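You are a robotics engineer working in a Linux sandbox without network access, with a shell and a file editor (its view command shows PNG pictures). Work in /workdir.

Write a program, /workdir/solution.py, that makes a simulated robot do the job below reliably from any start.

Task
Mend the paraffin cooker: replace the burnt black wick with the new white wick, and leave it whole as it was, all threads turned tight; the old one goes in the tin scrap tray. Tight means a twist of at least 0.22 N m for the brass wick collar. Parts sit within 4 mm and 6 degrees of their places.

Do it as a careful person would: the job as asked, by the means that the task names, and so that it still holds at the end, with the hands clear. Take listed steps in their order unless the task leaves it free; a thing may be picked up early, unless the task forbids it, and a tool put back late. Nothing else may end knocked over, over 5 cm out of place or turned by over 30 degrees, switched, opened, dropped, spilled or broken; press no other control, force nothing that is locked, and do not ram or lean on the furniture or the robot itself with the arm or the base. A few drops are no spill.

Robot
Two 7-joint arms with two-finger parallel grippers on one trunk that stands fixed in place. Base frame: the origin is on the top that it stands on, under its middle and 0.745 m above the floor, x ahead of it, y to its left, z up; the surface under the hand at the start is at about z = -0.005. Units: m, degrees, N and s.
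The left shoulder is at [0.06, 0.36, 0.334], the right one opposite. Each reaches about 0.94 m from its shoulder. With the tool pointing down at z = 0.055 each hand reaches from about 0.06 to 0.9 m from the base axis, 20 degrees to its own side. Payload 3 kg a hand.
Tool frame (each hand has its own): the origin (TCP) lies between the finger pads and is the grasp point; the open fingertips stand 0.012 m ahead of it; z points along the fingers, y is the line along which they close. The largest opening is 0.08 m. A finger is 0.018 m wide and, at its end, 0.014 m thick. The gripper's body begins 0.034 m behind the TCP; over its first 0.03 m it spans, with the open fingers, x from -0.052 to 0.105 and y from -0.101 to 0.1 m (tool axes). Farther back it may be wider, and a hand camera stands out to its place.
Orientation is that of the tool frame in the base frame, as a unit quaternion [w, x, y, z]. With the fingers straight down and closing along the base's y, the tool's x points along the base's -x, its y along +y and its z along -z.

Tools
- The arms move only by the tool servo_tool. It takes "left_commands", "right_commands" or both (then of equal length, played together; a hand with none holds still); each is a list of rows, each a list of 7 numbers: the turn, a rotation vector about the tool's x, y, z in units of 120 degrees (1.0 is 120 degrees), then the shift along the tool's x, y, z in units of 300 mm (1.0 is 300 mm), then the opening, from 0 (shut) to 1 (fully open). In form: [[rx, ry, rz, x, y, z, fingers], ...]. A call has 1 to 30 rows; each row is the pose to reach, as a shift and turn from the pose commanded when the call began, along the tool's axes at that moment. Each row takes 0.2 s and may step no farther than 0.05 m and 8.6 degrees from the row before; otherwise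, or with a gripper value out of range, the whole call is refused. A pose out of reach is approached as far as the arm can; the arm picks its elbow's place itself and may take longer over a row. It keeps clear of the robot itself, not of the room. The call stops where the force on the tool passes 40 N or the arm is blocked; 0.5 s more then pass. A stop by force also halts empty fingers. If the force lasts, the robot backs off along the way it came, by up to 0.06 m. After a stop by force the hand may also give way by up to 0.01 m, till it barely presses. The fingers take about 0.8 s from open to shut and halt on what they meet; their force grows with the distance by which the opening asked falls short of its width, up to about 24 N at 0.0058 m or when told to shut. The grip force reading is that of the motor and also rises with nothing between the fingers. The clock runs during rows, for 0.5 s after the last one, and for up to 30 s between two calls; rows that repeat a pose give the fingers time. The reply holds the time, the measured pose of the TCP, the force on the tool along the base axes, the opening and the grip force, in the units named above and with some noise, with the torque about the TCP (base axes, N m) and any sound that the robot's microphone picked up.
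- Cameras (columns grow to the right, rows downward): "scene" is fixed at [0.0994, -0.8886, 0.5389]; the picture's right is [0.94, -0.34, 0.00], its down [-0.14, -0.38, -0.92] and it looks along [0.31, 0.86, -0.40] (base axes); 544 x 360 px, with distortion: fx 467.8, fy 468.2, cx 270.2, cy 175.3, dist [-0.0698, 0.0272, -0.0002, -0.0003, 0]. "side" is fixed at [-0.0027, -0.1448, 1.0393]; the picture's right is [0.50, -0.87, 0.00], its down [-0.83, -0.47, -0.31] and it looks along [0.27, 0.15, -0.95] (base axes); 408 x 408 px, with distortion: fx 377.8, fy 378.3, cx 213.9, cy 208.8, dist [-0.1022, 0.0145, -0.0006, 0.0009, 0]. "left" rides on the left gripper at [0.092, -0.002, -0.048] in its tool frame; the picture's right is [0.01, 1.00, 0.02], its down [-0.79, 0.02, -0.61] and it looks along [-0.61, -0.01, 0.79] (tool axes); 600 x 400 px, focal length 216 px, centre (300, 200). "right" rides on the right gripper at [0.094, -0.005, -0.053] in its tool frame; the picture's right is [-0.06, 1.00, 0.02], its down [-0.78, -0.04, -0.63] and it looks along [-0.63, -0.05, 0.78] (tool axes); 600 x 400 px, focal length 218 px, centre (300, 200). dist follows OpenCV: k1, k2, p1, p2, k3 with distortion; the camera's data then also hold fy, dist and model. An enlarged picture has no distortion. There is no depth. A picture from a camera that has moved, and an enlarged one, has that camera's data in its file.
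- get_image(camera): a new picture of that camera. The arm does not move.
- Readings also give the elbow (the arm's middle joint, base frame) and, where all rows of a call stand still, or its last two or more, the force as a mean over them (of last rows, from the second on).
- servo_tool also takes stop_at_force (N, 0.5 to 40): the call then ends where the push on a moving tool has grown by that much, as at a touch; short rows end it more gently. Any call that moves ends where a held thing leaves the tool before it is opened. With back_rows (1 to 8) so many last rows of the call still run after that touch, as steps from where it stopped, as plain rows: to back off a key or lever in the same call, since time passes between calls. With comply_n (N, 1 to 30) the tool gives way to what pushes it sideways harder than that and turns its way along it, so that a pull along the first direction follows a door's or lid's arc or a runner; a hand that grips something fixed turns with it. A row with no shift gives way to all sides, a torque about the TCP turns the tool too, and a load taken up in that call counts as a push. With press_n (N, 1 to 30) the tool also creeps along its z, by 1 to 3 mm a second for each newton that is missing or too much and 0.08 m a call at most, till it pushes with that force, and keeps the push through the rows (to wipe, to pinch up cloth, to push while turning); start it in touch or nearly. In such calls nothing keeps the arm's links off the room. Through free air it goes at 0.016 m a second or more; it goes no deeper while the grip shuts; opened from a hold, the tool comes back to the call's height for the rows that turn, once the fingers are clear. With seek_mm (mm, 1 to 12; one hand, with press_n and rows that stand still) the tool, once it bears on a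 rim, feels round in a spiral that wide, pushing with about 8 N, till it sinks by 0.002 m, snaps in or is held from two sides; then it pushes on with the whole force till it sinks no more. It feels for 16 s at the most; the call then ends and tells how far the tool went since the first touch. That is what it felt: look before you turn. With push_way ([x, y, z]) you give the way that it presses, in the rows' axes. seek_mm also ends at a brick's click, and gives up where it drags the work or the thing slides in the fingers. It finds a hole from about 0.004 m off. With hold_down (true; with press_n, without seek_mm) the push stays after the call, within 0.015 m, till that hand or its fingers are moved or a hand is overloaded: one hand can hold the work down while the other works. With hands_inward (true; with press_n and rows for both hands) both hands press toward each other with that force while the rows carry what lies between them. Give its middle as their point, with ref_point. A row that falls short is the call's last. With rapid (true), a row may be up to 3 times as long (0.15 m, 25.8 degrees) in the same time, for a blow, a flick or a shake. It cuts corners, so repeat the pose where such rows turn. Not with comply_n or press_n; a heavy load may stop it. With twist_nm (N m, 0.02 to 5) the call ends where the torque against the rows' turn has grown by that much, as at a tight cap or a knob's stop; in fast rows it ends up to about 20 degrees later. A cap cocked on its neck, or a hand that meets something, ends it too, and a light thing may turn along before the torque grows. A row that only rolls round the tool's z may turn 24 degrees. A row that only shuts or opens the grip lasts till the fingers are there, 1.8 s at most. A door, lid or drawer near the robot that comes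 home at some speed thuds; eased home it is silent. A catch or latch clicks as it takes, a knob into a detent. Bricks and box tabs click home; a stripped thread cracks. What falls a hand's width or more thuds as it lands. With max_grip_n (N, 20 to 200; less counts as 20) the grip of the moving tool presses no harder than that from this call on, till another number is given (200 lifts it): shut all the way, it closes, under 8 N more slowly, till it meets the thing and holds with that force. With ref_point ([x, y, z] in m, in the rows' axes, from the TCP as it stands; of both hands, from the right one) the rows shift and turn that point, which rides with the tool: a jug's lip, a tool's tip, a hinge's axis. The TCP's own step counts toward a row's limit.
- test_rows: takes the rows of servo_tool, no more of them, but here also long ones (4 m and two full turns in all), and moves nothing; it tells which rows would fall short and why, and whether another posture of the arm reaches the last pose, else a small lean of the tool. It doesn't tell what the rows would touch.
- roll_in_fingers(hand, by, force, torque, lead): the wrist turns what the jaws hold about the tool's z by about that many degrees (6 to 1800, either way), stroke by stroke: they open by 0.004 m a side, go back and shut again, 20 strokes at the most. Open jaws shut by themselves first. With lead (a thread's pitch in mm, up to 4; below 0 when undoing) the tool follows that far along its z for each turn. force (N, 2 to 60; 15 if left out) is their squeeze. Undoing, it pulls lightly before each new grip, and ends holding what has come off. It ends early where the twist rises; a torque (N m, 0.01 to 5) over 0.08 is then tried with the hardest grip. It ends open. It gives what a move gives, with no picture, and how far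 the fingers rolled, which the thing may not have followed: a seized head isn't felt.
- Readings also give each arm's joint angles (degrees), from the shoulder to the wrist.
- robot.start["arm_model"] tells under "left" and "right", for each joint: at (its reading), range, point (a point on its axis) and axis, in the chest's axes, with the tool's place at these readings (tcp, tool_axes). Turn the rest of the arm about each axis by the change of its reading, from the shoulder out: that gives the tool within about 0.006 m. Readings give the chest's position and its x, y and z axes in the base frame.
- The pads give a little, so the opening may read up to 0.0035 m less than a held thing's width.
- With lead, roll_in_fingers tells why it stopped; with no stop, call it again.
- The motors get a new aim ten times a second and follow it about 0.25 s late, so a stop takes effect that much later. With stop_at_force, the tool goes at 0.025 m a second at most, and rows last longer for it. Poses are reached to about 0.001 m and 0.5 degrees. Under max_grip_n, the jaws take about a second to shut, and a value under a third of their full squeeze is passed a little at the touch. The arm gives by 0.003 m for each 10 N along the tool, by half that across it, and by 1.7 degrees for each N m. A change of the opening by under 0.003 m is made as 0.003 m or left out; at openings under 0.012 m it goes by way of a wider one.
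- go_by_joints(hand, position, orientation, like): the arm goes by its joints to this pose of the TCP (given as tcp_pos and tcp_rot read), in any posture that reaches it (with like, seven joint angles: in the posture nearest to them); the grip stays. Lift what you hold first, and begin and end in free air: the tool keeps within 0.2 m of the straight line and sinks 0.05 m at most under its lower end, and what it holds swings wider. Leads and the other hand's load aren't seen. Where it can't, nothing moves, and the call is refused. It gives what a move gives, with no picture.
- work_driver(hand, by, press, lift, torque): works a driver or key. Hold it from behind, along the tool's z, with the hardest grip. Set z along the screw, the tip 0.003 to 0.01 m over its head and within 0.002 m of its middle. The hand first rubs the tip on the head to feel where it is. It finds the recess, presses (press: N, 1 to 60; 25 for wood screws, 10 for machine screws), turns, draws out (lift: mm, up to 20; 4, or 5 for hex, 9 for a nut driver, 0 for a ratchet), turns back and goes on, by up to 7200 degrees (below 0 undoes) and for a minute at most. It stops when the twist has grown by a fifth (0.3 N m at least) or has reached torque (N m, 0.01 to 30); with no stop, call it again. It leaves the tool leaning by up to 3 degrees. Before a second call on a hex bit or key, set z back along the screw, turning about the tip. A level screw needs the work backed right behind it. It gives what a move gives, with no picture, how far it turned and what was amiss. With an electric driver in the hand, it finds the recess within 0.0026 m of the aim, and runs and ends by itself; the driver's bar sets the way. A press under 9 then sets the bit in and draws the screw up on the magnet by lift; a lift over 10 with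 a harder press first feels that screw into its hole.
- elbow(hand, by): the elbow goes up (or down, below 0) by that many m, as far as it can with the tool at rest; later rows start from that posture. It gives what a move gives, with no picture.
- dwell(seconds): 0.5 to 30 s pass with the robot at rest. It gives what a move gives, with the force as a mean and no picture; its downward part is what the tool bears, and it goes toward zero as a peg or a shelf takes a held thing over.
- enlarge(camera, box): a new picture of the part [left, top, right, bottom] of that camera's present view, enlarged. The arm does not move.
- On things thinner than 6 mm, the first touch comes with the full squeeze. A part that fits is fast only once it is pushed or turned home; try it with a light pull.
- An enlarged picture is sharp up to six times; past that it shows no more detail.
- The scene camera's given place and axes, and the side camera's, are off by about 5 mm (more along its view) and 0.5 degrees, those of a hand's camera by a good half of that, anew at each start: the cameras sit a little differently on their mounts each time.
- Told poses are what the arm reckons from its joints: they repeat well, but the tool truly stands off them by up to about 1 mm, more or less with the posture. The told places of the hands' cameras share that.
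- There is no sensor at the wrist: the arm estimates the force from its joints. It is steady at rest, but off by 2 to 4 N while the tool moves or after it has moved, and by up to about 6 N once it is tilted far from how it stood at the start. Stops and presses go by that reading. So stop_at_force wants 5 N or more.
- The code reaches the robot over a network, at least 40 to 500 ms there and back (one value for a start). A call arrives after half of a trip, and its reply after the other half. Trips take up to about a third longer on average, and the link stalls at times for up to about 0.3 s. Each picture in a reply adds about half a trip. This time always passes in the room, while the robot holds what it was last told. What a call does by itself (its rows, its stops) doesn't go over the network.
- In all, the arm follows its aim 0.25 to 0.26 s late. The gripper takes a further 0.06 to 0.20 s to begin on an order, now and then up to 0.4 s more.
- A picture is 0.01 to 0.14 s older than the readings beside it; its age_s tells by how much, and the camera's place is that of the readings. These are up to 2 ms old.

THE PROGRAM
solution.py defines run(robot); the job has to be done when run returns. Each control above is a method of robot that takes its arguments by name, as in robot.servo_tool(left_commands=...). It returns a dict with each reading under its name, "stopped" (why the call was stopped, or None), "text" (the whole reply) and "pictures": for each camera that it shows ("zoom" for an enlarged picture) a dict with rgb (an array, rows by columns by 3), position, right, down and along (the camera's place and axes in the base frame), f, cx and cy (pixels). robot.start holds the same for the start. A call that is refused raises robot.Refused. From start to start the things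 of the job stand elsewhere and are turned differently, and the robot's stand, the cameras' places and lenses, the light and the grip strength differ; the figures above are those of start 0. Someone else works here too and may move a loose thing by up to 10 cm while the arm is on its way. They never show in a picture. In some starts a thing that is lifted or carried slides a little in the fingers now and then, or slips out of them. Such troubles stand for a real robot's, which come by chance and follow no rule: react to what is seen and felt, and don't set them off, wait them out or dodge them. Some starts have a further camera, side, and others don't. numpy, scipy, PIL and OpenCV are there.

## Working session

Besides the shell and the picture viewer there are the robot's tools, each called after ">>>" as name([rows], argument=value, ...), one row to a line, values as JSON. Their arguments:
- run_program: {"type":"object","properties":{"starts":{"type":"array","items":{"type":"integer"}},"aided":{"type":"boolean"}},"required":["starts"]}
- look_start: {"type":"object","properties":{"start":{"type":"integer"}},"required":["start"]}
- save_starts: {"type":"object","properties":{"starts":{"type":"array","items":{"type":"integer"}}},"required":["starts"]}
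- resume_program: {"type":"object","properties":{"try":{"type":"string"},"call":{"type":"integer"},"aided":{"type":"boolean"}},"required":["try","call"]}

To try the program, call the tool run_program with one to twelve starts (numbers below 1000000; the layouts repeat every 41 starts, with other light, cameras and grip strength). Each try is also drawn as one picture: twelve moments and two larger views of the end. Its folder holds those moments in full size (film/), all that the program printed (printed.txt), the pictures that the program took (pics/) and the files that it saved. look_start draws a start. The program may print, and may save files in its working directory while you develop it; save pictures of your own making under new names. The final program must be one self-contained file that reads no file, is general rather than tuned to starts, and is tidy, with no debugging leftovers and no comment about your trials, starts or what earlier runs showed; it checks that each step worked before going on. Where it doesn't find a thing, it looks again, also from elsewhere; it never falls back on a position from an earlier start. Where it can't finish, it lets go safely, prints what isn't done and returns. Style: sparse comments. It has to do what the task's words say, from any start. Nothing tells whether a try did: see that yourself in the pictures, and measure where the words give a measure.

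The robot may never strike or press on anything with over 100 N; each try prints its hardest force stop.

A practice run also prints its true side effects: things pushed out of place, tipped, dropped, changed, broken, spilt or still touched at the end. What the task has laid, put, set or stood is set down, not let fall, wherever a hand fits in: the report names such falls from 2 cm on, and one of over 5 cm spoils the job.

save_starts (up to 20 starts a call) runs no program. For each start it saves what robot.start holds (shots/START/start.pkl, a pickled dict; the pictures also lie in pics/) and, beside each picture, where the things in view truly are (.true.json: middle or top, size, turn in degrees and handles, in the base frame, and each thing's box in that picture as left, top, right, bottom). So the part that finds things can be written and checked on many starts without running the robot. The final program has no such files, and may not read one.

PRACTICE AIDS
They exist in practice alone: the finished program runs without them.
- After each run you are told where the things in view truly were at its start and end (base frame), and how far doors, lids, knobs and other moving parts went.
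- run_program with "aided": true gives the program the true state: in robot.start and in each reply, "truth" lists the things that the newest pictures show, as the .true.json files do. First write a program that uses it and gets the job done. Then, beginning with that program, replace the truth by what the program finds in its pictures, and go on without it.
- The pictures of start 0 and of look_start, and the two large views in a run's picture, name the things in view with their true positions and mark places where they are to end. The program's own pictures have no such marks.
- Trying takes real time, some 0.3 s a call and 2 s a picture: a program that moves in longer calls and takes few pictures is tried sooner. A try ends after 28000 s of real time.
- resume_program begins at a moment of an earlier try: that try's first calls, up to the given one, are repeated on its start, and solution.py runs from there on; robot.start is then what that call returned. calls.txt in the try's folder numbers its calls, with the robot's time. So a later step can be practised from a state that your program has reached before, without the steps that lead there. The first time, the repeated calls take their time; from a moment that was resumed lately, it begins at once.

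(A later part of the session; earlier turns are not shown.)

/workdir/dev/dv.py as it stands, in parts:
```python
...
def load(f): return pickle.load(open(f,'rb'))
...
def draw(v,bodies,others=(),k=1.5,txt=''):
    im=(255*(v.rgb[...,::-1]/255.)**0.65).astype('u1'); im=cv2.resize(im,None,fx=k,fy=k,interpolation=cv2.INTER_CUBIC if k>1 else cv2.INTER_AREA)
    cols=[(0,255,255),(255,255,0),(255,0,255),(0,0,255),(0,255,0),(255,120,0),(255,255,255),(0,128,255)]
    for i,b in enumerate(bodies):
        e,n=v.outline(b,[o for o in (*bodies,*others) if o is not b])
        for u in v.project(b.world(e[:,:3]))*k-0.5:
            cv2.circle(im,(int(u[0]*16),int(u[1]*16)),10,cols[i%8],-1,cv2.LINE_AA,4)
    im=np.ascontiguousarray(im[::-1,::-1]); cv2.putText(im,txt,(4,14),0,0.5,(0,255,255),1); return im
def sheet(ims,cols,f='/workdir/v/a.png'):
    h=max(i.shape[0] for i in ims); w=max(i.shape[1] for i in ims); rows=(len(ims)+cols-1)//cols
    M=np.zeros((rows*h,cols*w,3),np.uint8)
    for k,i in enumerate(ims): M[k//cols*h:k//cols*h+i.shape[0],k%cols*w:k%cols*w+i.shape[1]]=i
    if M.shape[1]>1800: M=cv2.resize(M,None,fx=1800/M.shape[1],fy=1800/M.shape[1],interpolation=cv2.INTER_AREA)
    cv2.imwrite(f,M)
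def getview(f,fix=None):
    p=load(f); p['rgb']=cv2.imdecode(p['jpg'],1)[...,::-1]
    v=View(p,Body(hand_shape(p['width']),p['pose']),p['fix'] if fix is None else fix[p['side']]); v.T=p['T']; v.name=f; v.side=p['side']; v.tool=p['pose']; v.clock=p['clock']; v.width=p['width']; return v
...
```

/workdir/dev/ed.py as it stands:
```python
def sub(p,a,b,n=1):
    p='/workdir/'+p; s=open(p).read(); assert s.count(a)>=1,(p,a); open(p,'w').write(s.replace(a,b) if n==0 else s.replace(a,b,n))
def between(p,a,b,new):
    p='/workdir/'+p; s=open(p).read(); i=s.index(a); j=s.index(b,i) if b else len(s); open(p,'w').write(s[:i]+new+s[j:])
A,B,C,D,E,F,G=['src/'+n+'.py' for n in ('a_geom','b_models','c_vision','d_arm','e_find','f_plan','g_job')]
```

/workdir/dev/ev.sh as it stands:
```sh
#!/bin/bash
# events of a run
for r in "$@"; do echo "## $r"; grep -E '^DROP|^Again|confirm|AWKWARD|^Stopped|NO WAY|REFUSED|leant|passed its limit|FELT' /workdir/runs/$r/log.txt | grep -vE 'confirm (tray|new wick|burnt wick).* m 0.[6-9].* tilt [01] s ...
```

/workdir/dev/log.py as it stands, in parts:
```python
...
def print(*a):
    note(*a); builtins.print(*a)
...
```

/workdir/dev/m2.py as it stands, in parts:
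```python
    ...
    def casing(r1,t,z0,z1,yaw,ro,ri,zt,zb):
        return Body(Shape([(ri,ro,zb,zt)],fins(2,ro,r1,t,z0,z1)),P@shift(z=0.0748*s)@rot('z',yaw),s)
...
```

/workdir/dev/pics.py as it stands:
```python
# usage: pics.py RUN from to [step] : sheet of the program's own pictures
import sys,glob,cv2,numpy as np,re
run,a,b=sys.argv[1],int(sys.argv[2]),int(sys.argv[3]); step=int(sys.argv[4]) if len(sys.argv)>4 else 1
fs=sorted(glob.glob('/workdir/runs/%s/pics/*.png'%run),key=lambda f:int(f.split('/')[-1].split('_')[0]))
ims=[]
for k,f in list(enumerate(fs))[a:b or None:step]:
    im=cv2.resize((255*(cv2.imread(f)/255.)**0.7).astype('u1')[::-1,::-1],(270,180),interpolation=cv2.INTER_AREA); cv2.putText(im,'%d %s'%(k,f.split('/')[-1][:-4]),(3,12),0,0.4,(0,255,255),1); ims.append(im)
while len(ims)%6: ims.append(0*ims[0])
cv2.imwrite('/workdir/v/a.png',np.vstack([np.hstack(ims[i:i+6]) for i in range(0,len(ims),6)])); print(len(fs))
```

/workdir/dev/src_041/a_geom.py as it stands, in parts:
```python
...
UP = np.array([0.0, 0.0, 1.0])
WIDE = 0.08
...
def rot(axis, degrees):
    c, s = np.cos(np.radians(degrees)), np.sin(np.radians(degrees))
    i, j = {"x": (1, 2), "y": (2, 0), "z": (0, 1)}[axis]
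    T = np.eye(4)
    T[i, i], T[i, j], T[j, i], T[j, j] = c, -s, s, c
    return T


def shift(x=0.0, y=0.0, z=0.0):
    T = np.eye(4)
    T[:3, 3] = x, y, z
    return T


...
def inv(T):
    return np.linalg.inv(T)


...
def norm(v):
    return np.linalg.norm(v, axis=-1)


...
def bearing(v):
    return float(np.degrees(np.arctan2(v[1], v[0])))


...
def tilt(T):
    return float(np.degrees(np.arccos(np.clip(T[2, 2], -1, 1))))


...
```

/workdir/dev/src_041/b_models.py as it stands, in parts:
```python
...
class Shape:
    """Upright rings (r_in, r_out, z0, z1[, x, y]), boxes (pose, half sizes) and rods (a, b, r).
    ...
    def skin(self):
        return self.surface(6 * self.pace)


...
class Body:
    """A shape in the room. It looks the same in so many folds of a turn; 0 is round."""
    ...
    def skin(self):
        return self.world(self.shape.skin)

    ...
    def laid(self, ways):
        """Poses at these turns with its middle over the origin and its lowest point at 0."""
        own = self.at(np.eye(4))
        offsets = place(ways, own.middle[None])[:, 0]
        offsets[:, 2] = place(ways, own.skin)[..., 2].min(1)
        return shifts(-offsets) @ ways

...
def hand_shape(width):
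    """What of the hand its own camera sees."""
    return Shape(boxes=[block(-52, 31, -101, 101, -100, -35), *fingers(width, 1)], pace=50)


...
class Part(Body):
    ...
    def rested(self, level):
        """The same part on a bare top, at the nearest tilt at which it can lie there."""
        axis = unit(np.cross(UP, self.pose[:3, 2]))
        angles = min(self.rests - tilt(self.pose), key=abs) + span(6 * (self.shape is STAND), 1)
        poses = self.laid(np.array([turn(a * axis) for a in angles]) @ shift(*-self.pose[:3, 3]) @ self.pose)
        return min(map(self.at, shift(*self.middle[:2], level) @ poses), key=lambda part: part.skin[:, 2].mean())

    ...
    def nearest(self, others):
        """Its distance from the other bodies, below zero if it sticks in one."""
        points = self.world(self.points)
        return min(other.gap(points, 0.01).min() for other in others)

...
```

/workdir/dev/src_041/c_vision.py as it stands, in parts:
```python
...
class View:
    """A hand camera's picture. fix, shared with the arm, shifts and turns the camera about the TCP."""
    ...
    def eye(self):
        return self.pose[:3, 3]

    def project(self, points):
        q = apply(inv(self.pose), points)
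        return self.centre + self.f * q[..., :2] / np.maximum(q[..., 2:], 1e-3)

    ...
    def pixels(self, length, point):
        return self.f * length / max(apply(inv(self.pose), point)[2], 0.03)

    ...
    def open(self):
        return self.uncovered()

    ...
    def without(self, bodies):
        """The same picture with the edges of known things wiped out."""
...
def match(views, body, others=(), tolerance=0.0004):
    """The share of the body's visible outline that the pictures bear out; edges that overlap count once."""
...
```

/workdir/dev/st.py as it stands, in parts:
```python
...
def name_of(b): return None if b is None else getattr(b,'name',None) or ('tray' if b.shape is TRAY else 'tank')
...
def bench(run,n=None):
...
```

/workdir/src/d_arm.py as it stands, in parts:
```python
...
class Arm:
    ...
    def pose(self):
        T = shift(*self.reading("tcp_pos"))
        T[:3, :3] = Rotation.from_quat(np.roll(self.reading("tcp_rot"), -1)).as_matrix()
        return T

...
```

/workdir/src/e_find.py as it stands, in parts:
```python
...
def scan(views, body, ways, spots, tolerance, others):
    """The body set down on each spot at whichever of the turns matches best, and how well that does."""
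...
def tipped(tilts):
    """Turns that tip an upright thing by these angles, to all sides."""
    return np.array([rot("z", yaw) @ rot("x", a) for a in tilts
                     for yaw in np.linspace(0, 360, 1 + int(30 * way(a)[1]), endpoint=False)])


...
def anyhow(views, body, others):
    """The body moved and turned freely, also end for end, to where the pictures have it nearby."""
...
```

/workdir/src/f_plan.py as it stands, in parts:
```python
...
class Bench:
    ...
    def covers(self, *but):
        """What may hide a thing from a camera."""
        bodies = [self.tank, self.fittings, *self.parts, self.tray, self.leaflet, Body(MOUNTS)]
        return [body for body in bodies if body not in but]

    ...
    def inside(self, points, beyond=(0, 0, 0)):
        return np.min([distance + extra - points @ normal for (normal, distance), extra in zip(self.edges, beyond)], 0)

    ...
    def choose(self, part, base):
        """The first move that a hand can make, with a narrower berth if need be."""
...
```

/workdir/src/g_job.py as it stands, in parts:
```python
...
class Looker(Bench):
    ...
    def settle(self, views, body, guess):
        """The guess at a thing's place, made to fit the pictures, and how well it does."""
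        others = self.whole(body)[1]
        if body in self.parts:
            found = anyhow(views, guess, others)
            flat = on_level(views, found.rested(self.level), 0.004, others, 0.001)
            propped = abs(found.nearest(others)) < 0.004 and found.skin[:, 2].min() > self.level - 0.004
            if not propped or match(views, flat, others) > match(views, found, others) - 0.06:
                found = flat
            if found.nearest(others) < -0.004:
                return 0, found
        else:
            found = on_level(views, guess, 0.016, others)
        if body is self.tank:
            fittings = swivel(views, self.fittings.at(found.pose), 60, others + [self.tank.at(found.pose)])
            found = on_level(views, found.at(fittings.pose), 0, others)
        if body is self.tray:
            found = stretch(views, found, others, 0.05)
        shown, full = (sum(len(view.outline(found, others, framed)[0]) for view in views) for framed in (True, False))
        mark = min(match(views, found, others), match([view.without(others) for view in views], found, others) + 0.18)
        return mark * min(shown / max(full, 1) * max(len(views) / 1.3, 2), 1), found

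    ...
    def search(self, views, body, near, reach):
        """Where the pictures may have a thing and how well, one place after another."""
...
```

>>> run_program(starts=[321,315], aided=true)

```text
start 321: the program ran to its end; ended at 1590 s after 753 calls; force stops 0; side effects: none; picture: runs/048_start321/film.png
truly, at the start (base frame, m): green paraffin cooker tank middle [0.306, -0.19, 0.041], turned -129.0 degrees; new white wick middle [0.163, 0.022, 0.009], turned -170.0 degrees; flanged outer sleeve middle [0.306, -0.19, 0.109], turned -129.0 degrees; orange burner casing middle [0.306, -0.19, 0.111], turned -129.0 degrees; flame spreader middle [0.306, -0.19, 0.156], turned -129.0 degrees; black pot stand middle [0.306, -0.19, 0.119], turned -129.0 degrees; brass wick collar middle [0.306, -0.19, 0.06], turned -129.0 degrees; tin scrap tray top [0.359, 0.205, -0.004], turned -66.0 degrees; paraffin cooker leaflet middle [0.662, -0.023, 0.134], turned -87.0 degrees
truly, at the end (base frame, m): green paraffin cooker tank middle [0.302, -0.185, 0.041], turned -136.0 degrees; new white wick middle [0.302, -0.185, 0.071], turned 144.0 degrees; narrow inner sleeve middle [0.301, -0.185, 0.115], turned -137.0 degrees; flanged outer sleeve middle [0.301, -0.185, 0.109], turned -136.0 degrees; orange burner casing middle [0.301, -0.185, 0.11], turned -136.0 degrees; flame spreader middle [0.301, -0.186, 0.156], turned -134.0 degrees; black pot stand middle [0.301, -0.185, 0.119], turned -136.0 degrees; brass wick collar middle [0.302, -0.185, 0.06], turned -102.0 degrees; burnt black wick middle [0.359, 0.206, 0.013], turned -96.0 degrees; tin scrap tray top [0.359, 0.205, -0.004], turned -66.0 degrees

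start 315: the program ran to its end; ended at 1263 s after 684 calls; force stops 0; side effects: none; picture: runs/048_start315/film.png
truly, at the start (base frame, m): green paraffin cooker tank middle [0.268, -0.196, 0.043], turned -131.0 degrees; new white wick middle [0.366, 0.102, 0.014], turned -21.0 degrees; flanged outer sleeve middle [0.268, -0.196, 0.104], turned -131.0 degrees; orange burner casing middle [0.268, -0.196, 0.105], turned -131.0 degrees; flame spreader middle [0.268, -0.196, 0.146], turned -131.0 degrees; black pot stand middle [0.268, -0.196, 0.112], turned -131.0 degrees; brass wick collar middle [0.268, -0.196, 0.059], turned -131.0 degrees; tin scrap tray top [0.25, 0.2, 0.002], turned -116.0 degrees; paraffin cooker leaflet middle [0.602, -0.144, 0.137], turned -97.0 degrees
truly, at the end (base frame, m): green paraffin cooker tank middle [0.265, -0.196, 0.043], turned -141.0 degrees; new white wick middle [0.265, -0.196, 0.07], turned -57.0 degrees; flanged outer sleeve middle [0.265, -0.196, 0.104], turned -141.0 degrees; orange burner casing middle [0.265, -0.196, 0.105], turned -141.0 degrees; flame spreader middle [0.265, -0.196, 0.146], turned -141.0 degrees; black pot stand middle [0.265, -0.196, 0.112], turned -141.0 degrees; brass wick collar middle [0.265, -0.196, 0.059], turned -144.0 degrees; burnt black wick middle [0.25, 0.201, 0.017], turned -102.0 degrees; tin scrap tray top [0.25, 0.2, 0.002], turned -116.0 degrees
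```

```bash
cd /workdir && dev/ev.sh 048_start321 | uniq | head -40;  dev/ev.sh 048_start315 | uniq | head -14; grep "^==" runs/048_start315/log.txt
```

```text
## 048_start321
## 048_start315
== pot stand None right 28 [ 0.495 -0.575]  0 -> 0 47
== flame spreader None right 21 [ 0.245 -0.625]  0 -> 0 54
== casing None right 7 [0.17 0.  ]  0 -> 0 57
== outer sleeve None left 0 [ 0.42  -0.075]  0 -> 0 61
== inner sleeve None left 14 [0.37 0.4 ]  0 -> 0 64
== collar None left 0 [0.57 0.3 ]  0 -> 0 67
== burnt wick tray left 28 [0.249 0.202]  0 -> 0 77
== new wick tank left 7 [ 0.268 -0.195]  0 -> 0 83
== collar tank left 0 [ 0.268 -0.195]  0 -> 0 87
== inner sleeve tank left 14 [ 0.265 -0.196]  0 -> 0 100
== outer sleeve tank left 0 [ 0.265 -0.196]  0 -> 0 104
== casing tank right 7 [ 0.266 -0.195]  0 -> 0 108
== flame spreader tank right 21 [ 0.265 -0.196]  0 -> 0 122
== pot stand tank right 28 [ 0.265 -0.196]  0 -> 0 129
```

```bash
cd /workdir/dev && export OMP_NUM_THREADS=1 && cat >> st.py <<'EOF'
def picview(b,run,call,side,width=WIDE):
    import json
    f=glob.glob('/workdir/runs/%s/pics/%03d_*.png'%(run,call))[0]; p=json.load(open(f[:-3]+'json')); p['rgb']=cv2.imread(f)[...,::-1]
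    a=b.arms[side=='right']; told=np.eye(4); told[:3]=np.stack([p[k] for k in ("right","down","along","position")],1)
    v=View(p,Body(hand_shape(width),told@inv(a.mount)),a.fix); v.n=call; return v
def searched(body,views,guesses): print('search',name_of(body),[(round(float(m),2),np.round(g.middle*1000).astype(int).tolist(),round(tilt(g.pose))) for m,g in guesses[:3]])
EOF
grep -A12 "== collar tank" ../runs/048_start321/log.txt | grep " see " | head -1
cat > x4.py <<'EOF'
from st import *
n=int(sys.argv[1]); b=bench('048_start321',n); c=b.collar
V=lambda *k:[picview(b,'047_start321',i,'left') for i in k]
for p,xy in zip(b.parts,[(0.607,-0.482),(0.32,-0.625),(0.444,-0.001),(0.493,-0.25),(0.369,-0.475)]): p.pose=shift(*xy,b.level)
m,g=next(b.search(V(497,501,506),c,np.array([0.512,0.381,0.02]),0.2))
ims=[]
for ks in ((508,511,514),(526,529,532),(567,571,576)):
    vs=V(*ks); m,f=b.settle(vs,c,g); o=b.covers(c)
    print(ks,round(m,2),f.middle,round(tilt(f.pose)),[round(match([v],f,o),2) for v in vs],[round(v.grain,4) for v in vs],[round(match(vs,f,o,t),2) for t in (0.0002,0.0004,0.0007,0.001)])
    ims+=[draw(v,[f],o,1) for v in vs]
sheet(ims[:6],3)
EOF
python3 x4.py $(grep -A12 "== collar tank" ../runs/048_start321/log.txt | grep " see " | head -1 | sed 's/.*see v\([0-9]*\).*/\1/')
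```

```text
  see v64 collar m 0.84 moved [ 0.1 -0.3] -0.0 err [ 0.5 -0.1] z -0.2 tilt 0Traceback (most recent call last):
  File "/workdir/dev/x4.py", line 5, in <module>
    m,g=next(b.search(V(497,501,506),c,np.array([0.512,0.381,0.02]),0.2))
        ~~~~^^^^^^^^^^^^^^^^^^^^^^^^^^^^^^^^^^^^^^^^^^^^^^^^^^^^^^^^^^^^^
  File "/workdir/src/g_job.py", line 166, in search
    searched(body, views, guesses[::-1])  #dev
    ^^^^^^^^
NameError: name 'searched' is not defined
```

View /workdir/v/a.png

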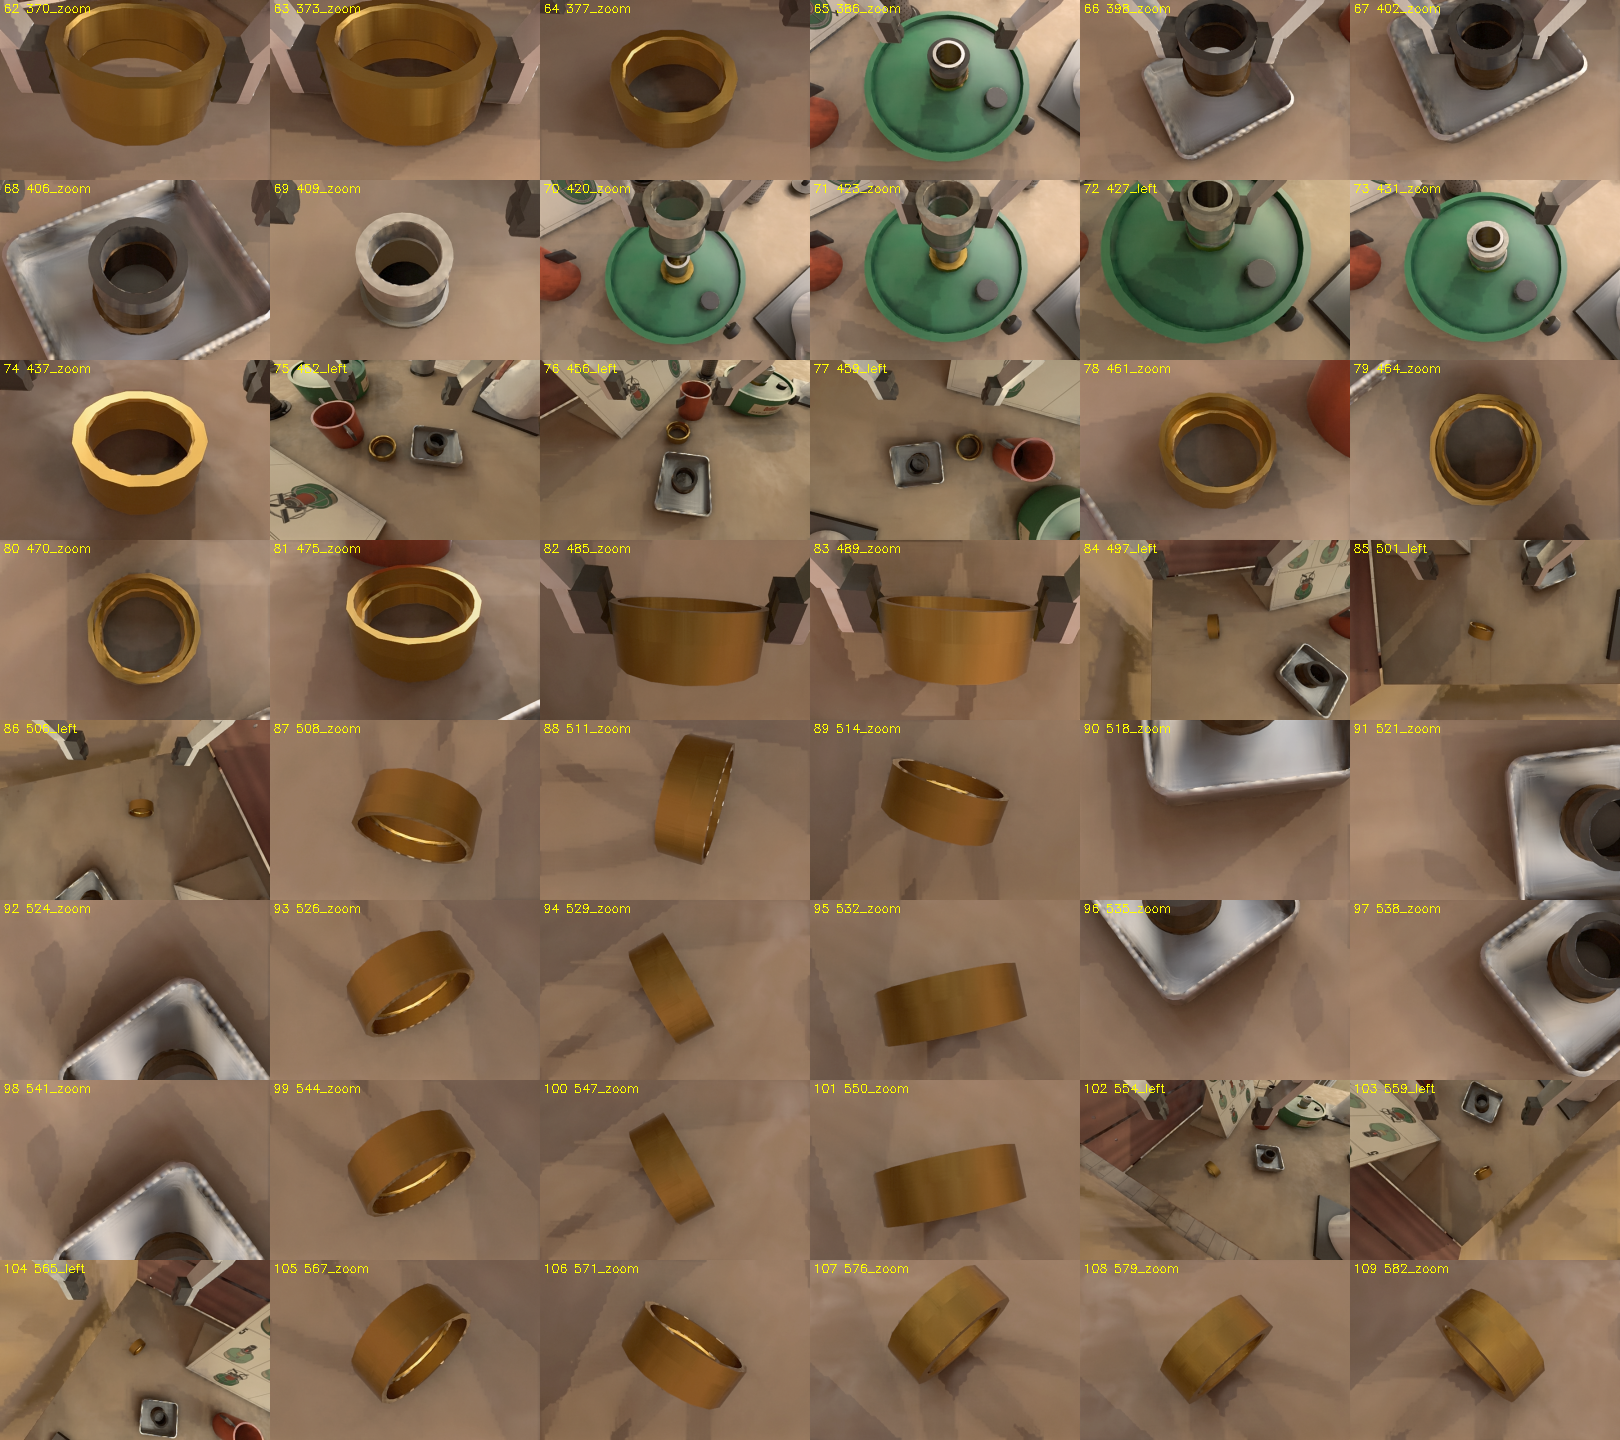

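```bash
cd /workdir/dev && export OMP_NUM_THREADS=1 && echo "import dv; dv.searched=searched; dv.note=note" >> st.py && sed -i 's/draw(v,\[f\],o,1)/draw(v,[f],o,0.7)/' x4.py && python3 x4.py 64
```

```text
search collar [(0.33, [507, 390, 3], 0), (0.31, [514, 387, 3], 0), (0.27, [367, 247, 3], 0)]
(508, 511, 514) 0.08 [0.5196 0.3873 0.0026] 0 [np.float64(0.09), np.float64(0.09), np.float64(0.06)] [0.0045, 0.0042, 0.0047] [np.float64(0.07), np.float64(0.08), np.float64(0.12), np.float64(0.15)]
(526, 529, 532) 0.11 [0.5124 0.3845 0.0028] 0 [np.float64(0.14), np.float64(0.09), np.float64(0.11)] [0.0046, 0.0046, 0.0047] [np.float64(0.1), np.float64(0.11), np.float64(0.15), np.float64(0.18)]
(567, 571, 576) 0.05 [0.5114 0.3841 0.0028] 180 [np.float64(0.09), np.float64(0.08), np.float64(-0.01)] [0.0045, 0.0046, 0.0047] [np.float64(0.05), np.float64(0.05), np.float64(0.08), np.float64(0.1)]
```

```bash
cd /workdir/dev && export OMP_NUM_THREADS=1 && cat > x5.py <<'EOF'
from st import *
b=bench('048_start321',64); c=b.collar
V=lambda *k:[picview(b,'047_start321',i,'left') for i in k]
for p,xy in zip(b.parts,[(0.607,-0.482),(0.32,-0.625),(0.444,-0.001),(0.493,-0.25),(0.369,-0.475)]): p.pose=shift(*xy,b.level)
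print(c.rests,c.brinks,b.level,b.tray.middle,[x[1] for x in b.edges],b.inside(np.array([0.512,0.381,0])))
o=b.covers(c); vs=V(508,511,514); far=V(497,501,506)
T=shift(0.512,0.381,b.level)@c.laid(tipped([90]))
g=max(map(c.at,T),key=lambda x:match(vs,x,o,0.002)); m,f=b.settle(vs,c,g); print(m,f.middle,tilt(f.pose),bearing(f.pose[:,2]),match(far,f,o),match(far,f,o,0.002))
spots=b.spots(0.004,0.008,c); spots=spots[norm((spots-f.middle)[:,:2])<0.03]
for views in (far,vs):
  w=[v.without(o) for v in views]
  for a in (0,90,180):
    P,s=scan(w,c,tipped([a]),spots,0.002,o); k=s.argmax(); print(a,round(s[k],2),spots[k],bearing(P[k][:,2]))
sheet([draw(v,[f],o,0.7) for v in vs+far],3)
EOF
python3 x5.py; grep -n "def laid" -A8 ../src/b_models.py
```

```text
[  0  90 180] [ 71 111] -0.008150840457276156 [0.3605 0.2057 0.004 ] [np.float64(0.7626471853546681), np.float64(0.7768150808240215), np.float64(0.5111060886277332)] 0.1436392453456769
0.4377497059996651 [0.5136 0.3861 0.022 ] 89.08013219517072 75.0082158838891 0.46344060254734293 0.5013088400858035
0 0.33 [ 0.508   0.388  -0.0082] 0.0
90 0.35 [ 0.512   0.384  -0.0082] 84.19354838709677
180 0.32 [ 0.508   0.388  -0.0082] -90.0
0 0.23 [ 0.512   0.388  -0.0082] 0.0
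90 0.31 [ 0.516   0.384  -0.0082] 72.58064516129035
180 0.23 [ 0.512   0.392  -0.0082] -90.0
158:    def laid(self, ways):
159-        """Poses at these turns with its middle over the origin and its lowest point at 0."""
160-        own = self.at(np.eye(4))
161-        offsets = place(ways, own.middle[None])[:, 0]
162-        offsets[:, 2] = place(ways, own.skin)[..., 2].min(1)
163-        return shifts(-offsets) @ ways
164-
165-    def gap(self, points, most=0.1):
166-        """Distances of points from the body, cut off at most."""
```

View /workdir/v/a.png

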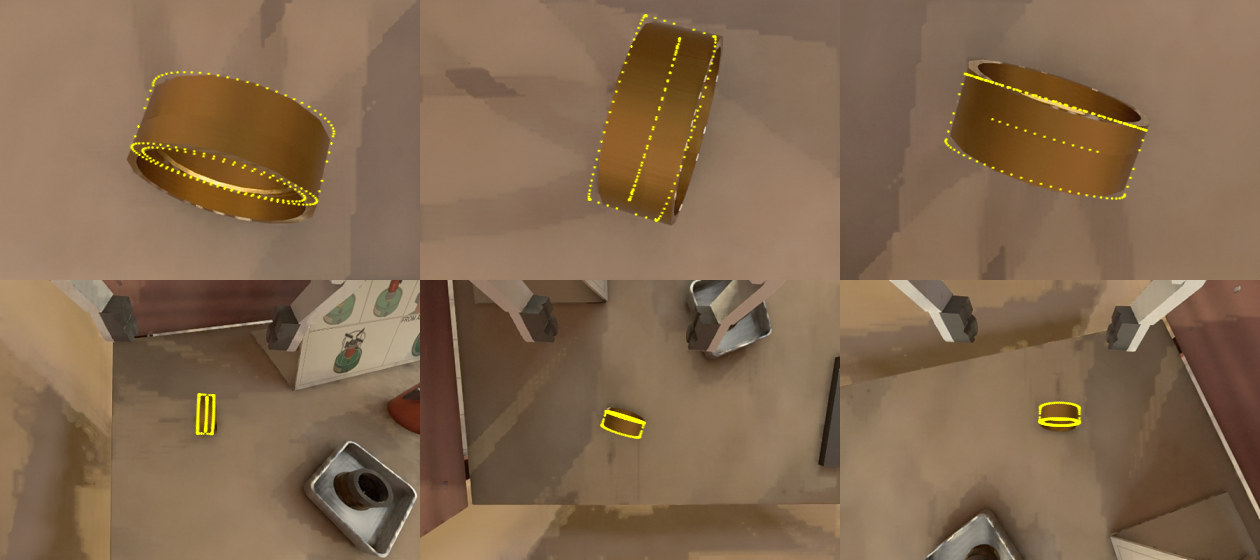

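```bash
cd /workdir/dev && export OMP_NUM_THREADS=1 && sed -n 1,150p ../src/b_models.py; awk '/^== collar/{p=1} /^== (burnt|inner)/{p=0} p' ../runs/048_start321/log.txt | grep -E "^==|held|see.*collar|^down" | cut -c1-150
```

```text
# ---------------------------------------------------------------- models

class Shape:
    """Upright rings (r_in, r_out, z0, z1[, x, y]), boxes (pose, half sizes) and rods (a, b, r).

    marks (r, z) add or take away circular edges; lines (a, b), if given, are the only edges.
    """

    def __init__(self, rings=(), boxes=(), rods=(), marks=(), lines=(), pace=2.5):
        self.rings = [tuple(r) + (0.0, 0.0)[:6 - len(r)] for r in rings]
        self.boxes = [(T, inv(T), np.array(half, float)) for T, half in boxes]
        self.rods = [(np.array(a, float), np.array(b, float), r) for a, b, r in rods]
        self.pace = pace
        edges, circles = [np.zeros((0, 6))], {(r, z, 0.0, 0.0) for r, z in marks}
        for r_in, r_out, z0, z1, x, y in self.rings:
            circles ^= {(r, z, x, y) for r in (r_in, r_out) if r for z in (z0, z1)}
        for r, z, x, y in sorted(circles):
            a = np.linspace(0, 360, int(np.clip(6.3 * r / pace, 16, 110)), endpoint=False)
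            edges.append(np.hstack([r * way(a) + [x, y, z], way(a + 90)]))
        if not lines:
            lines = [apply(T, pair) for T, _, half in self.boxes
                     for pair in itertools.combinations(grid(*[(-h, h) for h in half]), 2)
                     if np.count_nonzero(pair[0] - pair[1]) == 1]
        self.edges = np.vstack(edges + [self.line(*np.array(pair, float)) for pair in lines])

    def line(self, a, b):
        n = int(norm(b - a) / self.pace) - 1
        t = (np.arange(n)[:, None] + 1) / max(n + 1, 1)
        return np.hstack([a + t * (b - a), np.tile(unit(b - a), (len(t), 1))])

    def outline(self, eye):
        """Points and tangents of the edges and silhouettes, as seen from eye."""
        found = [self.edges]
        for _, r, z0, z1, x, y in self.rings:
            to_eye = eye[:2] - [x, y]
            if norm(to_eye) > 1.3 * r:
                for side in (-1, 1):
                    p = r * way(bearing(to_eye) + side * np.degrees(np.arccos(r / norm(to_eye))))
                    found.append(self.line(p + [x, y, z0], p + [x, y, z1]))
        for a, b, r in self.rods:
            line, aside = self.line(a, b), np.r_[r * unit(np.cross(b - a, eye - a)), 0, 0, 0]
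            found += [line + aside, line - aside]
        return np.vstack(found)

    def hides(self, points, eye, skin=0.3):
        """Which of the lines from points to eye run through the shape."""
        d = eye - points
        d = np.where(np.abs(d) < 1e-9, 1e-9, d)
        hit = np.zeros(len(points), bool)
        flat = dot(d[:, :2], d[:, :2])
        for r_in, r_out, z0, z1, x, y in self.rings:
            q = points[:, :2] - [x, y]
            middle = -dot(q, d[:, :2]) / flat
            miss = dot(q, q) - middle ** 2 * flat
            outer = np.sqrt(np.maximum((r_out - skin) ** 2 - miss, 0) / flat)
            inner = np.sqrt(np.maximum((r_in + skin) ** 2 - miss, 0) / flat) * (r_in > 0)
            ta, tb = (z0 + skin - points[:, 2]) / d[:, 2], (z1 - skin - points[:, 2]) / d[:, 2]
            lo = np.maximum(np.maximum(np.minimum(ta, tb), middle - outer), 0)
            hi = np.minimum(np.minimum(np.maximum(ta, tb), middle + outer), 1)
            hit |= (lo < hi) & ((lo < middle - inner) | (hi > middle + inner))
        for _, back, half in self.boxes:
            q, e = apply(back, points), d @ back[:3, :3].T
            e = np.where(np.abs(e) < 1e-9, 1e-9, e)
            ta, tb = (skin - half - q) / e, (half - skin - q) / e
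            hit |= np.maximum(np.minimum(ta, tb).max(1), 0) < np.minimum(np.maximum(ta, tb).min(1), 1)
        for a, b, r in self.rods:
            e, w = b - a, a - points
            de, dd, we, wd = d @ e, dot(d, d), w @ e, dot(w, d)
            det = np.maximum(dd * (e @ e) - de ** 2, 1e-9)
            t, s = (wd * (e @ e) - we * de) / det, (wd * de - we * dd) / det
            miss = norm(w + s[:, None] * e - t[:, None] * d)
            hit |= (miss < r - skin) & (t > 0) & (t < 1) & (abs(s - 0.5) < 0.53)
        return hit

    def gap(self, points):
        """The distance of points from the shape, below zero inside."""
        def outside(*over):
            return np.sqrt(sum(np.maximum(v, 0) ** 2 for v in over)) + np.minimum(np.max(over, 0), 0)

        gaps = []
        for r_in, r_out, z0, z1, x, y in self.rings:
            r, z = np.hypot(points[:, 0] - x, points[:, 1] - y), points[:, 2]
            gaps.append(outside(np.maximum(r - r_out, (r_in or -r_out) - r), np.maximum(z - z1, z0 - z)))
        for _, back, half in self.boxes:
            gaps.append(outside(*(abs(apply(back, points)) - half).T))
        for a, b, r in self.rods:
            t = np.clip((points - a) @ (b - a) / dot(b - a, b - a), 0, 1)
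            gaps.append(norm(points - a - t[:, None] * (b - a)) - r)
        return np.min(gaps, 0)

    def surface(self, pace):
        """Points spread over the outside."""
        def steps(a, b):
            return np.linspace(a, b, int(np.ceil(np.linalg.norm(b - a) / pace)) + 1)

        found = []
        for _, r, z0, z1, x, y in self.rings:
            found += [r * way(np.arange(0, 360, 15 if r > 30 else 30)) + [x, y, z] for z in steps(z0, z1)]
        for T, _, half in self.boxes:
            points = grid(*[steps(-h, h) for h in half])
            found.append(apply(T, points[np.any(abs(points) == half, 1)]))
        for a, b, r in self.rods:
            found += [steps(a, b) + r * side for side in (-UP, unit((a + b) * [1, 1, 0]))]
        return np.vstack(found)

    def skin(self):
        return self.surface(6 * self.pace)


class Group:
    """Shapes fixed to each other; members are (shape, pose in mm)."""

    def __init__(self, members):
        self.members = [(shape, T, inv(T)) for shape, T in members]
        self.skin = np.vstack([apply(T, shape.skin) for shape, T in members])

    def outline(self, eye):
        found = [(shape.outline(apply(back, eye)), T) for shape, T, back in self.members]
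        return np.vstack([np.hstack([apply(T, e[:, :3]), e[:, 3:] @ T[:3, :3].T]) for e, T in found])

    def hides(self, points, eye):
        return np.any([shape.hides(apply(back, points), apply(back, eye)) for shape, _, back in self.members], 0)


class Body:
    """A shape in the room. It looks the same in so many folds of a turn; 0 is round."""

    def __init__(self, shape, pose=np.eye(4), scale=1.0, folds=1):
        self.shape, self.pose, self.scale, self.folds = shape, pose, scale, folds

    def at(self, pose):
        moved = copy.copy(self)
        moved.pose = pose
        return moved

    def world(self, points):
        return apply(self.pose, np.asarray(points) * self.scale / 1000)

    def local(self, points):
        return apply(inv(self.pose), points) * 1000 / self.scale

    def hides(self, points, eye):
        return self.shape.hides(self.local(points), self.local(eye))

    @property
    def skin(self):
        return self.world(self.shape.skin)

    @property
== collar None left 0 [0.57  0.375]  0 -> 0 72
  held v52 m 0.75 slip [-0.1  0.2  0.1] [-0.  -0.2 -0. ] err [-0.3  0.2] z 0.4 tilt 0
  held v53 m 0.76 slip [-0.  -0.2 -0.1] [-0.   0.1  0. ] err [0.1 0.4] z 0.2 tilt 0
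down collar [0.115 0.412 0.396] 0.12 
  see v54 collar m 0.83 moved [0.4 0.1] -0.0 err [0.4 0.1] z -0.2 tilt 0
== collar tank left 0 [ 0.308 -0.19 ]  0 -> 0 91
  see v64 collar m 0.84 moved [ 0.1 -0.3] -0.0 err [ 0.5 -0.1] z -0.2 tilt 0
  held v65 m 0.79 slip [0.1 0.1 0.1] [ 0.  -0.2  0. ] err [ 0.5 -0.1] z -0.2 tilt 0
  held v66 m 0.8 slip [ 0.2 -0.2 -0.1] [ 0.   0.1 -0. ] err [0.3 0.2] z -0.5 tilt 0
  held v67 m 0.86 slip [-0.1 -0.  -0.1] [-0.   0.2 -0. ] err [1.1 0.7] z 0.3 tilt 0
down collar [-0.073  0.411  6.067] 0.13 
```

```bash
cd /workdir/dev && export OMP_NUM_THREADS=1 && cat > x6.py <<'EOF'
from st import *
ims=[]
def crop(v,body,o):
    c=v.project(body.middle); r=v.pixels(0.045,body.middle); k=200/r
    im=draw(v,[body],o,k)[::-1,::-1]; im=cv2.getRectSubPix(np.ascontiguousarray(im),(400,330),tuple(map(float,c*k))); return np.ascontiguousarray(im[::-1,::-1])
for n in (52,54,66,40):
    b=bench('048_start321',n); v=getview('/workdir/runs/048_start321/v%03d.pkl'%n); ims.append(crop(v,b.collar,b.covers(b.collar)))
b=bench('048_start321',64); c=b.collar; print(c.scale); o=b.covers(c)
vs=[picview(b,'047_start321',i,'left') for i in (508,511,514,526,529,532,567,571,576,579,582)]
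T=shift(0.512,0.381,b.level)@c.laid(tipped([90]))
g=max(map(c.at,T),key=lambda x:match(vs,x,o,0.002))
def mk(z0,z1=9,ri=24.3,rj=22.1): return Shape([(ri,27.6,z0,z1),(rj,27.6,z1,19.9)])
for z0 in (0,-2,-3,-3.6,-4.2,-5,-6):
    g.shape=mk(z0); f=anyhow(vs,g,o); print(z0,round(match(vs,f,o),2),f.middle,round(tilt(f.pose)),round(bearing(f.pose[:,2])))
    if z0==-3.6: ims+=[crop(v,f,o) for v in (vs[0],vs[1],vs[3],vs[8])]
sheet(ims,4)
EOF
python3 x6.py
```

```text
Traceback (most recent call last):
  File "/workdir/dev/x6.py", line 7, in <module>
    b=bench('048_start321',n); v=getview('/workdir/runs/048_start321/v%03d.pkl'%n); ims.append(crop(v,b.collar,b.covers(b.collar)))
  File "/workdir/dev/st.py", line 10, in bench
    d=load(sorted(glob.glob('/workdir/runs/%s/s*.pkl'%run))[-1] if n is None else '/workdir/runs/%s/s%03d.pkl'%(run,n))
  File "/workdir/dev/dv.py", line 4, in load
    def load(f): return pickle.load(open(f,'rb'))
                                    ~~~~^^^^^^^^
FileNotFoundError: [Errno 2] No such file or directory: '/workdir/runs/048_start321/s040.pkl'
```

View /workdir/v/a.png

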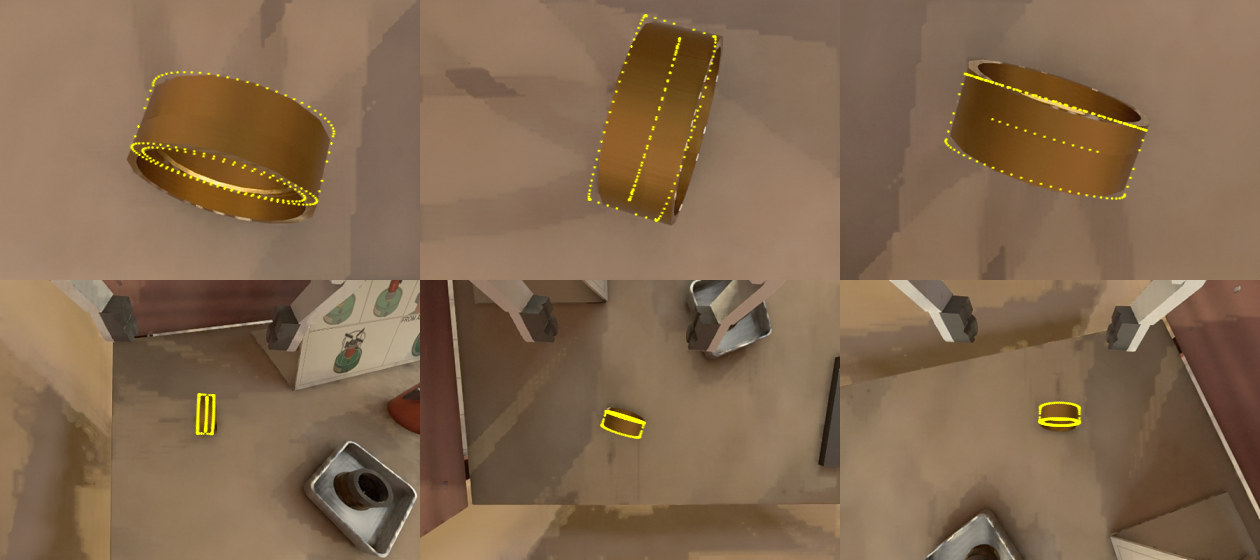

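```bash
cd /workdir/dev && export OMP_NUM_THREADS=1 && sed -i 's/(52,54,66,40)/(52,54,66,42)/' x6.py && ls ../runs/048_start321/s04[0-9].pkl | tr '\n' ' ' && python3 x6.py
```

```text
../runs/048_start321/s041.pkl ../runs/048_start321/s042.pkl ../runs/048_start321/s043.pkl ../runs/048_start321/s044.pkl ../runs/048_start321/s045.pkl ../runs/048_start321/s046.pkl ../runs/048_start321/s047.pkl ../runs/048_start321/s048.pkl ../runs/048_start321/s049.pkl 1.0977075585296043
0 0.86 [0.5122 0.3818 0.0216] 100 75
-2 0.55 [0.5122 0.3808 0.0202] 80 -104
-3 0.5 [0.5119 0.3801 0.0208] 83 -104
-3.6 0.48 [0.5127 0.3838 0.0206] 104 76
-4.2 0.46 [0.5139 0.3857 0.0188] 99 75
-5 0.56 [0.5137 0.387  0.0207] 100 75
-6 0.43 [0.5116 0.3786 0.0202] 87 -104
```

View /workdir/v/a.png

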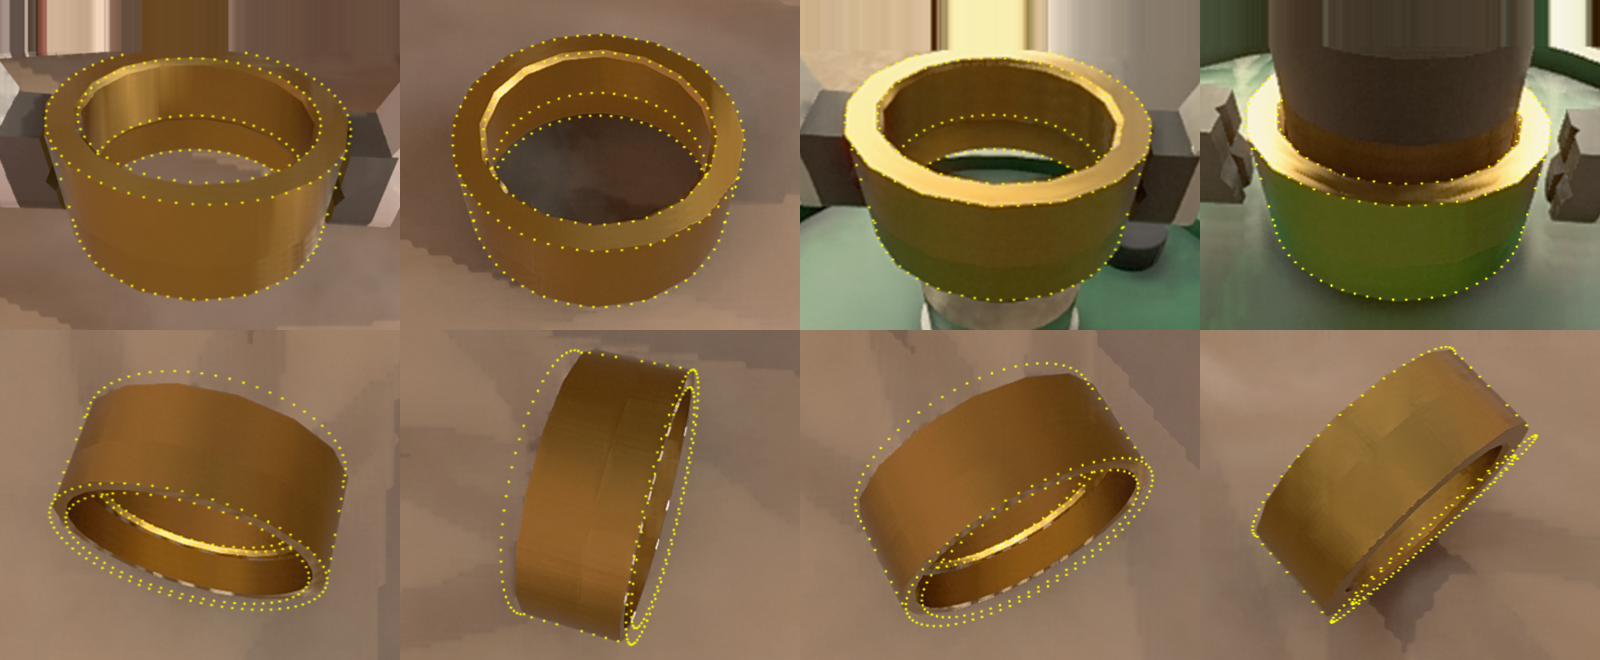

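```bash
cd /workdir && grep -h "confirm" runs/0[234]*/log.txt | grep -v " m 0.0 " | sed -E 's/ *confirm ([a-z ]+) \[.* m ([0-9.]+) .*\] tilt ([0-9]+) scale.* tilt ([0-9]+).*/\1|\2|\3|\4/' | awk -F'|' 'NF==4 && $4>20 && $4<170 {a[$1]=a[$1] " " $3 "/" $4 "(" $2 ")"} END {for (k in a) print k ":" a[k]}' | cut -c1-900
```

```text
pot stand: 89/94(0.44) 94/94(0.8) 94/94(0.83) 60/61(0.65)
inner sleeve: 166/90(0.29) 150/90(0) 111/90(0) 24/90(0) 96/90(0) 91/90(0.34) 6/90(0) 90/90(0.57) 158/90(0) 111/90(0) 159/90(0) 28/90(0) 90/90(0.53) 90/91(0.65) 90/91(0.15) 0/91(0.14) 90/91(0.09) 90/91(0.1) 90/91(0.59) 90/91(0.63) 90/91(0.09) 180/91(0.1) 90/91(0.61) 0/91(0.16) 163/91(0.12) 10/91(0.21) 71/91(0.22) 90/91(0.56) 138/91(0.08) 0/91(0) 90/91(0.1) 90/91(0.56) 90/90(0.61) 81/91(0.19) 0/91(0.1) 90/91(0.56) 90/91(0.55) 90/90(0.68) 90/91(0.58) 90/90(0.56) 90/91(0.64)
burnt wick: 95/98(0.57) 95/93(0.67)
outer sleeve: 102/102(0.69) 102/102(0.58) 102/102(0.63)
flame spreader: 147/146(0.72) 147/146(0.76) 147/146(0.71) 147/146(0.73) 147/146(0.71) 147/146(0.69) 147/146(0.75) 147/146(0.82) 147/146(0.72) 147/146(0.72) 147/146(0.76) 147/146(0.82) 147/146(0.8) 147/146(0.74) 147/146(0.73) 147/146(0.56) 147/147(0.63) 147/146(0.75) 153/146(0.49) 153/146(0.58) 153/146(0.57) 153/146(0.58) 153/146(0.57) 153/146(0.56) 147/146(0.66)
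new wick: 95/98(0.56) 95/98(0.55) 95/98(0.51) 95/98(0.51) 95/98(0.52)
casing: 90/90(0.85) 90/90(0.87) 90/90(0.8) 90/90(0.83) 90/90(0.88) 180/90(0.19) 90/90(0.83) 90/90(0.86) 90/90(0.83) 90/90(0.83) 90/90(0.85) 90/90(0.83) 90/90(0.8) 90/90(0.82) 90/90(0.86) 90/90(0.89)
```

```bash
cd /workdir/dev && export OMP_NUM_THREADS=1 && python3 - <<'EOF'
from ed import *
sub(G, '''            propped = abs(found.nearest(others)) < 0.004 and found.skin[:, 2].min() > self.level - 0.004
            if not propped or match(views, flat, others) > match(views, found, others) - 0.06:
''', '''            lowest, lying = found.skin[:, 2].min() - self.level, abs(flat.pose[2, 2]) < 0.99
            leaning = lying and lowest < 0.004 and abs(tilt(found.pose) - tilt(flat.pose)) < 18
            borne = lowest > -0.004 and (leaning or abs(found.nearest(others)) < 0.004)
            if not borne or match(views, flat, others) > match(views, found, others) - 0.06:
''')
EOF
cat > x7.py <<'EOF'
from st import *
b=bench('048_start321',64); c=b.collar
V=lambda *k:[picview(b,'047_start321',i,'left') for i in k]
for p,xy in zip(b.parts,[(0.607,-0.482),(0.32,-0.625),(0.444,-0.001),(0.493,-0.25),(0.369,-0.475)]): p.pose=shift(*xy,b.level)
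b.casing.pose=b.casing.pose@rot('z',-105); b.booked={None:UP}
m,g=next(b.search(V(497,501,506),c,np.array([0.512,0.381,0.02]),0.2))
vs=V(508,511,514)
for m,f in itertools.chain([b.settle(vs,c,g)],b.search(vs,c,g.middle,0.03)):
    print(round(m,2),f.middle,round(tilt(f.pose)))
    if m>0.53: break
for pose in (f.pose,f.rested(b.level).pose):
    c.pose=pose; t=time.time()
    try:
        part,base,arm,grip,goal=b.choose(c,b.tank); print(part.name,name_of(base),arm.side,part.awkward,round(180-tilt(grip)),goal[:3,3],round(tilt(goal)),b.caution,time.time()-t)
    except Trouble as e: print(e,time.time()-t)
EOF
python3 x7.py; python3 pics.py 047_start321 126 144; tail -22 ../runs/047_start321/calls.txt | awk '{printf "%s:%s:%s ",$1,$2,substr($4,1,3)}'
```

```text
search collar [(0.33, [507, 390, 3], 0), (0.31, [514, 387, 3], 0), (0.27, [367, 247, 3], 0)]
0.08 [0.5196 0.3873 0.0026] 0
search collar [(0.11, [515, 387, 3], 0), (0.09, [520, 387, 3], 0), (0.09, [512, 389, 3], 0)]
search collar [(0.88, [512, 382, 22], 100), (0.88, [512, 382, 22], 100), (0.87, [512, 382, 22], 100)]
0.88 [0.5123 0.3818 0.0219] 100
collar None left True 65 [ 0.5795  0.3782 -0.0029] 10 1 11.363428592681885
collar None left True 60 [ 0.54    0.3781 -0.0029] 10 1 11.419523239135742
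144
625:1722.7:enl 626:1725.5:ser 627:1728.2:ser 628:1729.6:go_ 629:1729.9:enl 630:1762.3:ser 631:1762.6:enl 632:1765.5:ser 633:1768.1:ser 634:1768.5:enl 635:1771.2:ser 636:1773.7:ser 637:1774.0:enl 638:1796.1:ser 639:1798.5:ser 640:1800.9:ser 641:1801.2:enl 642:1802.0:enl 643:1802.6:enl 644:1826.6:ser 645:1827.7:elb 646:1830.5:ser 
```

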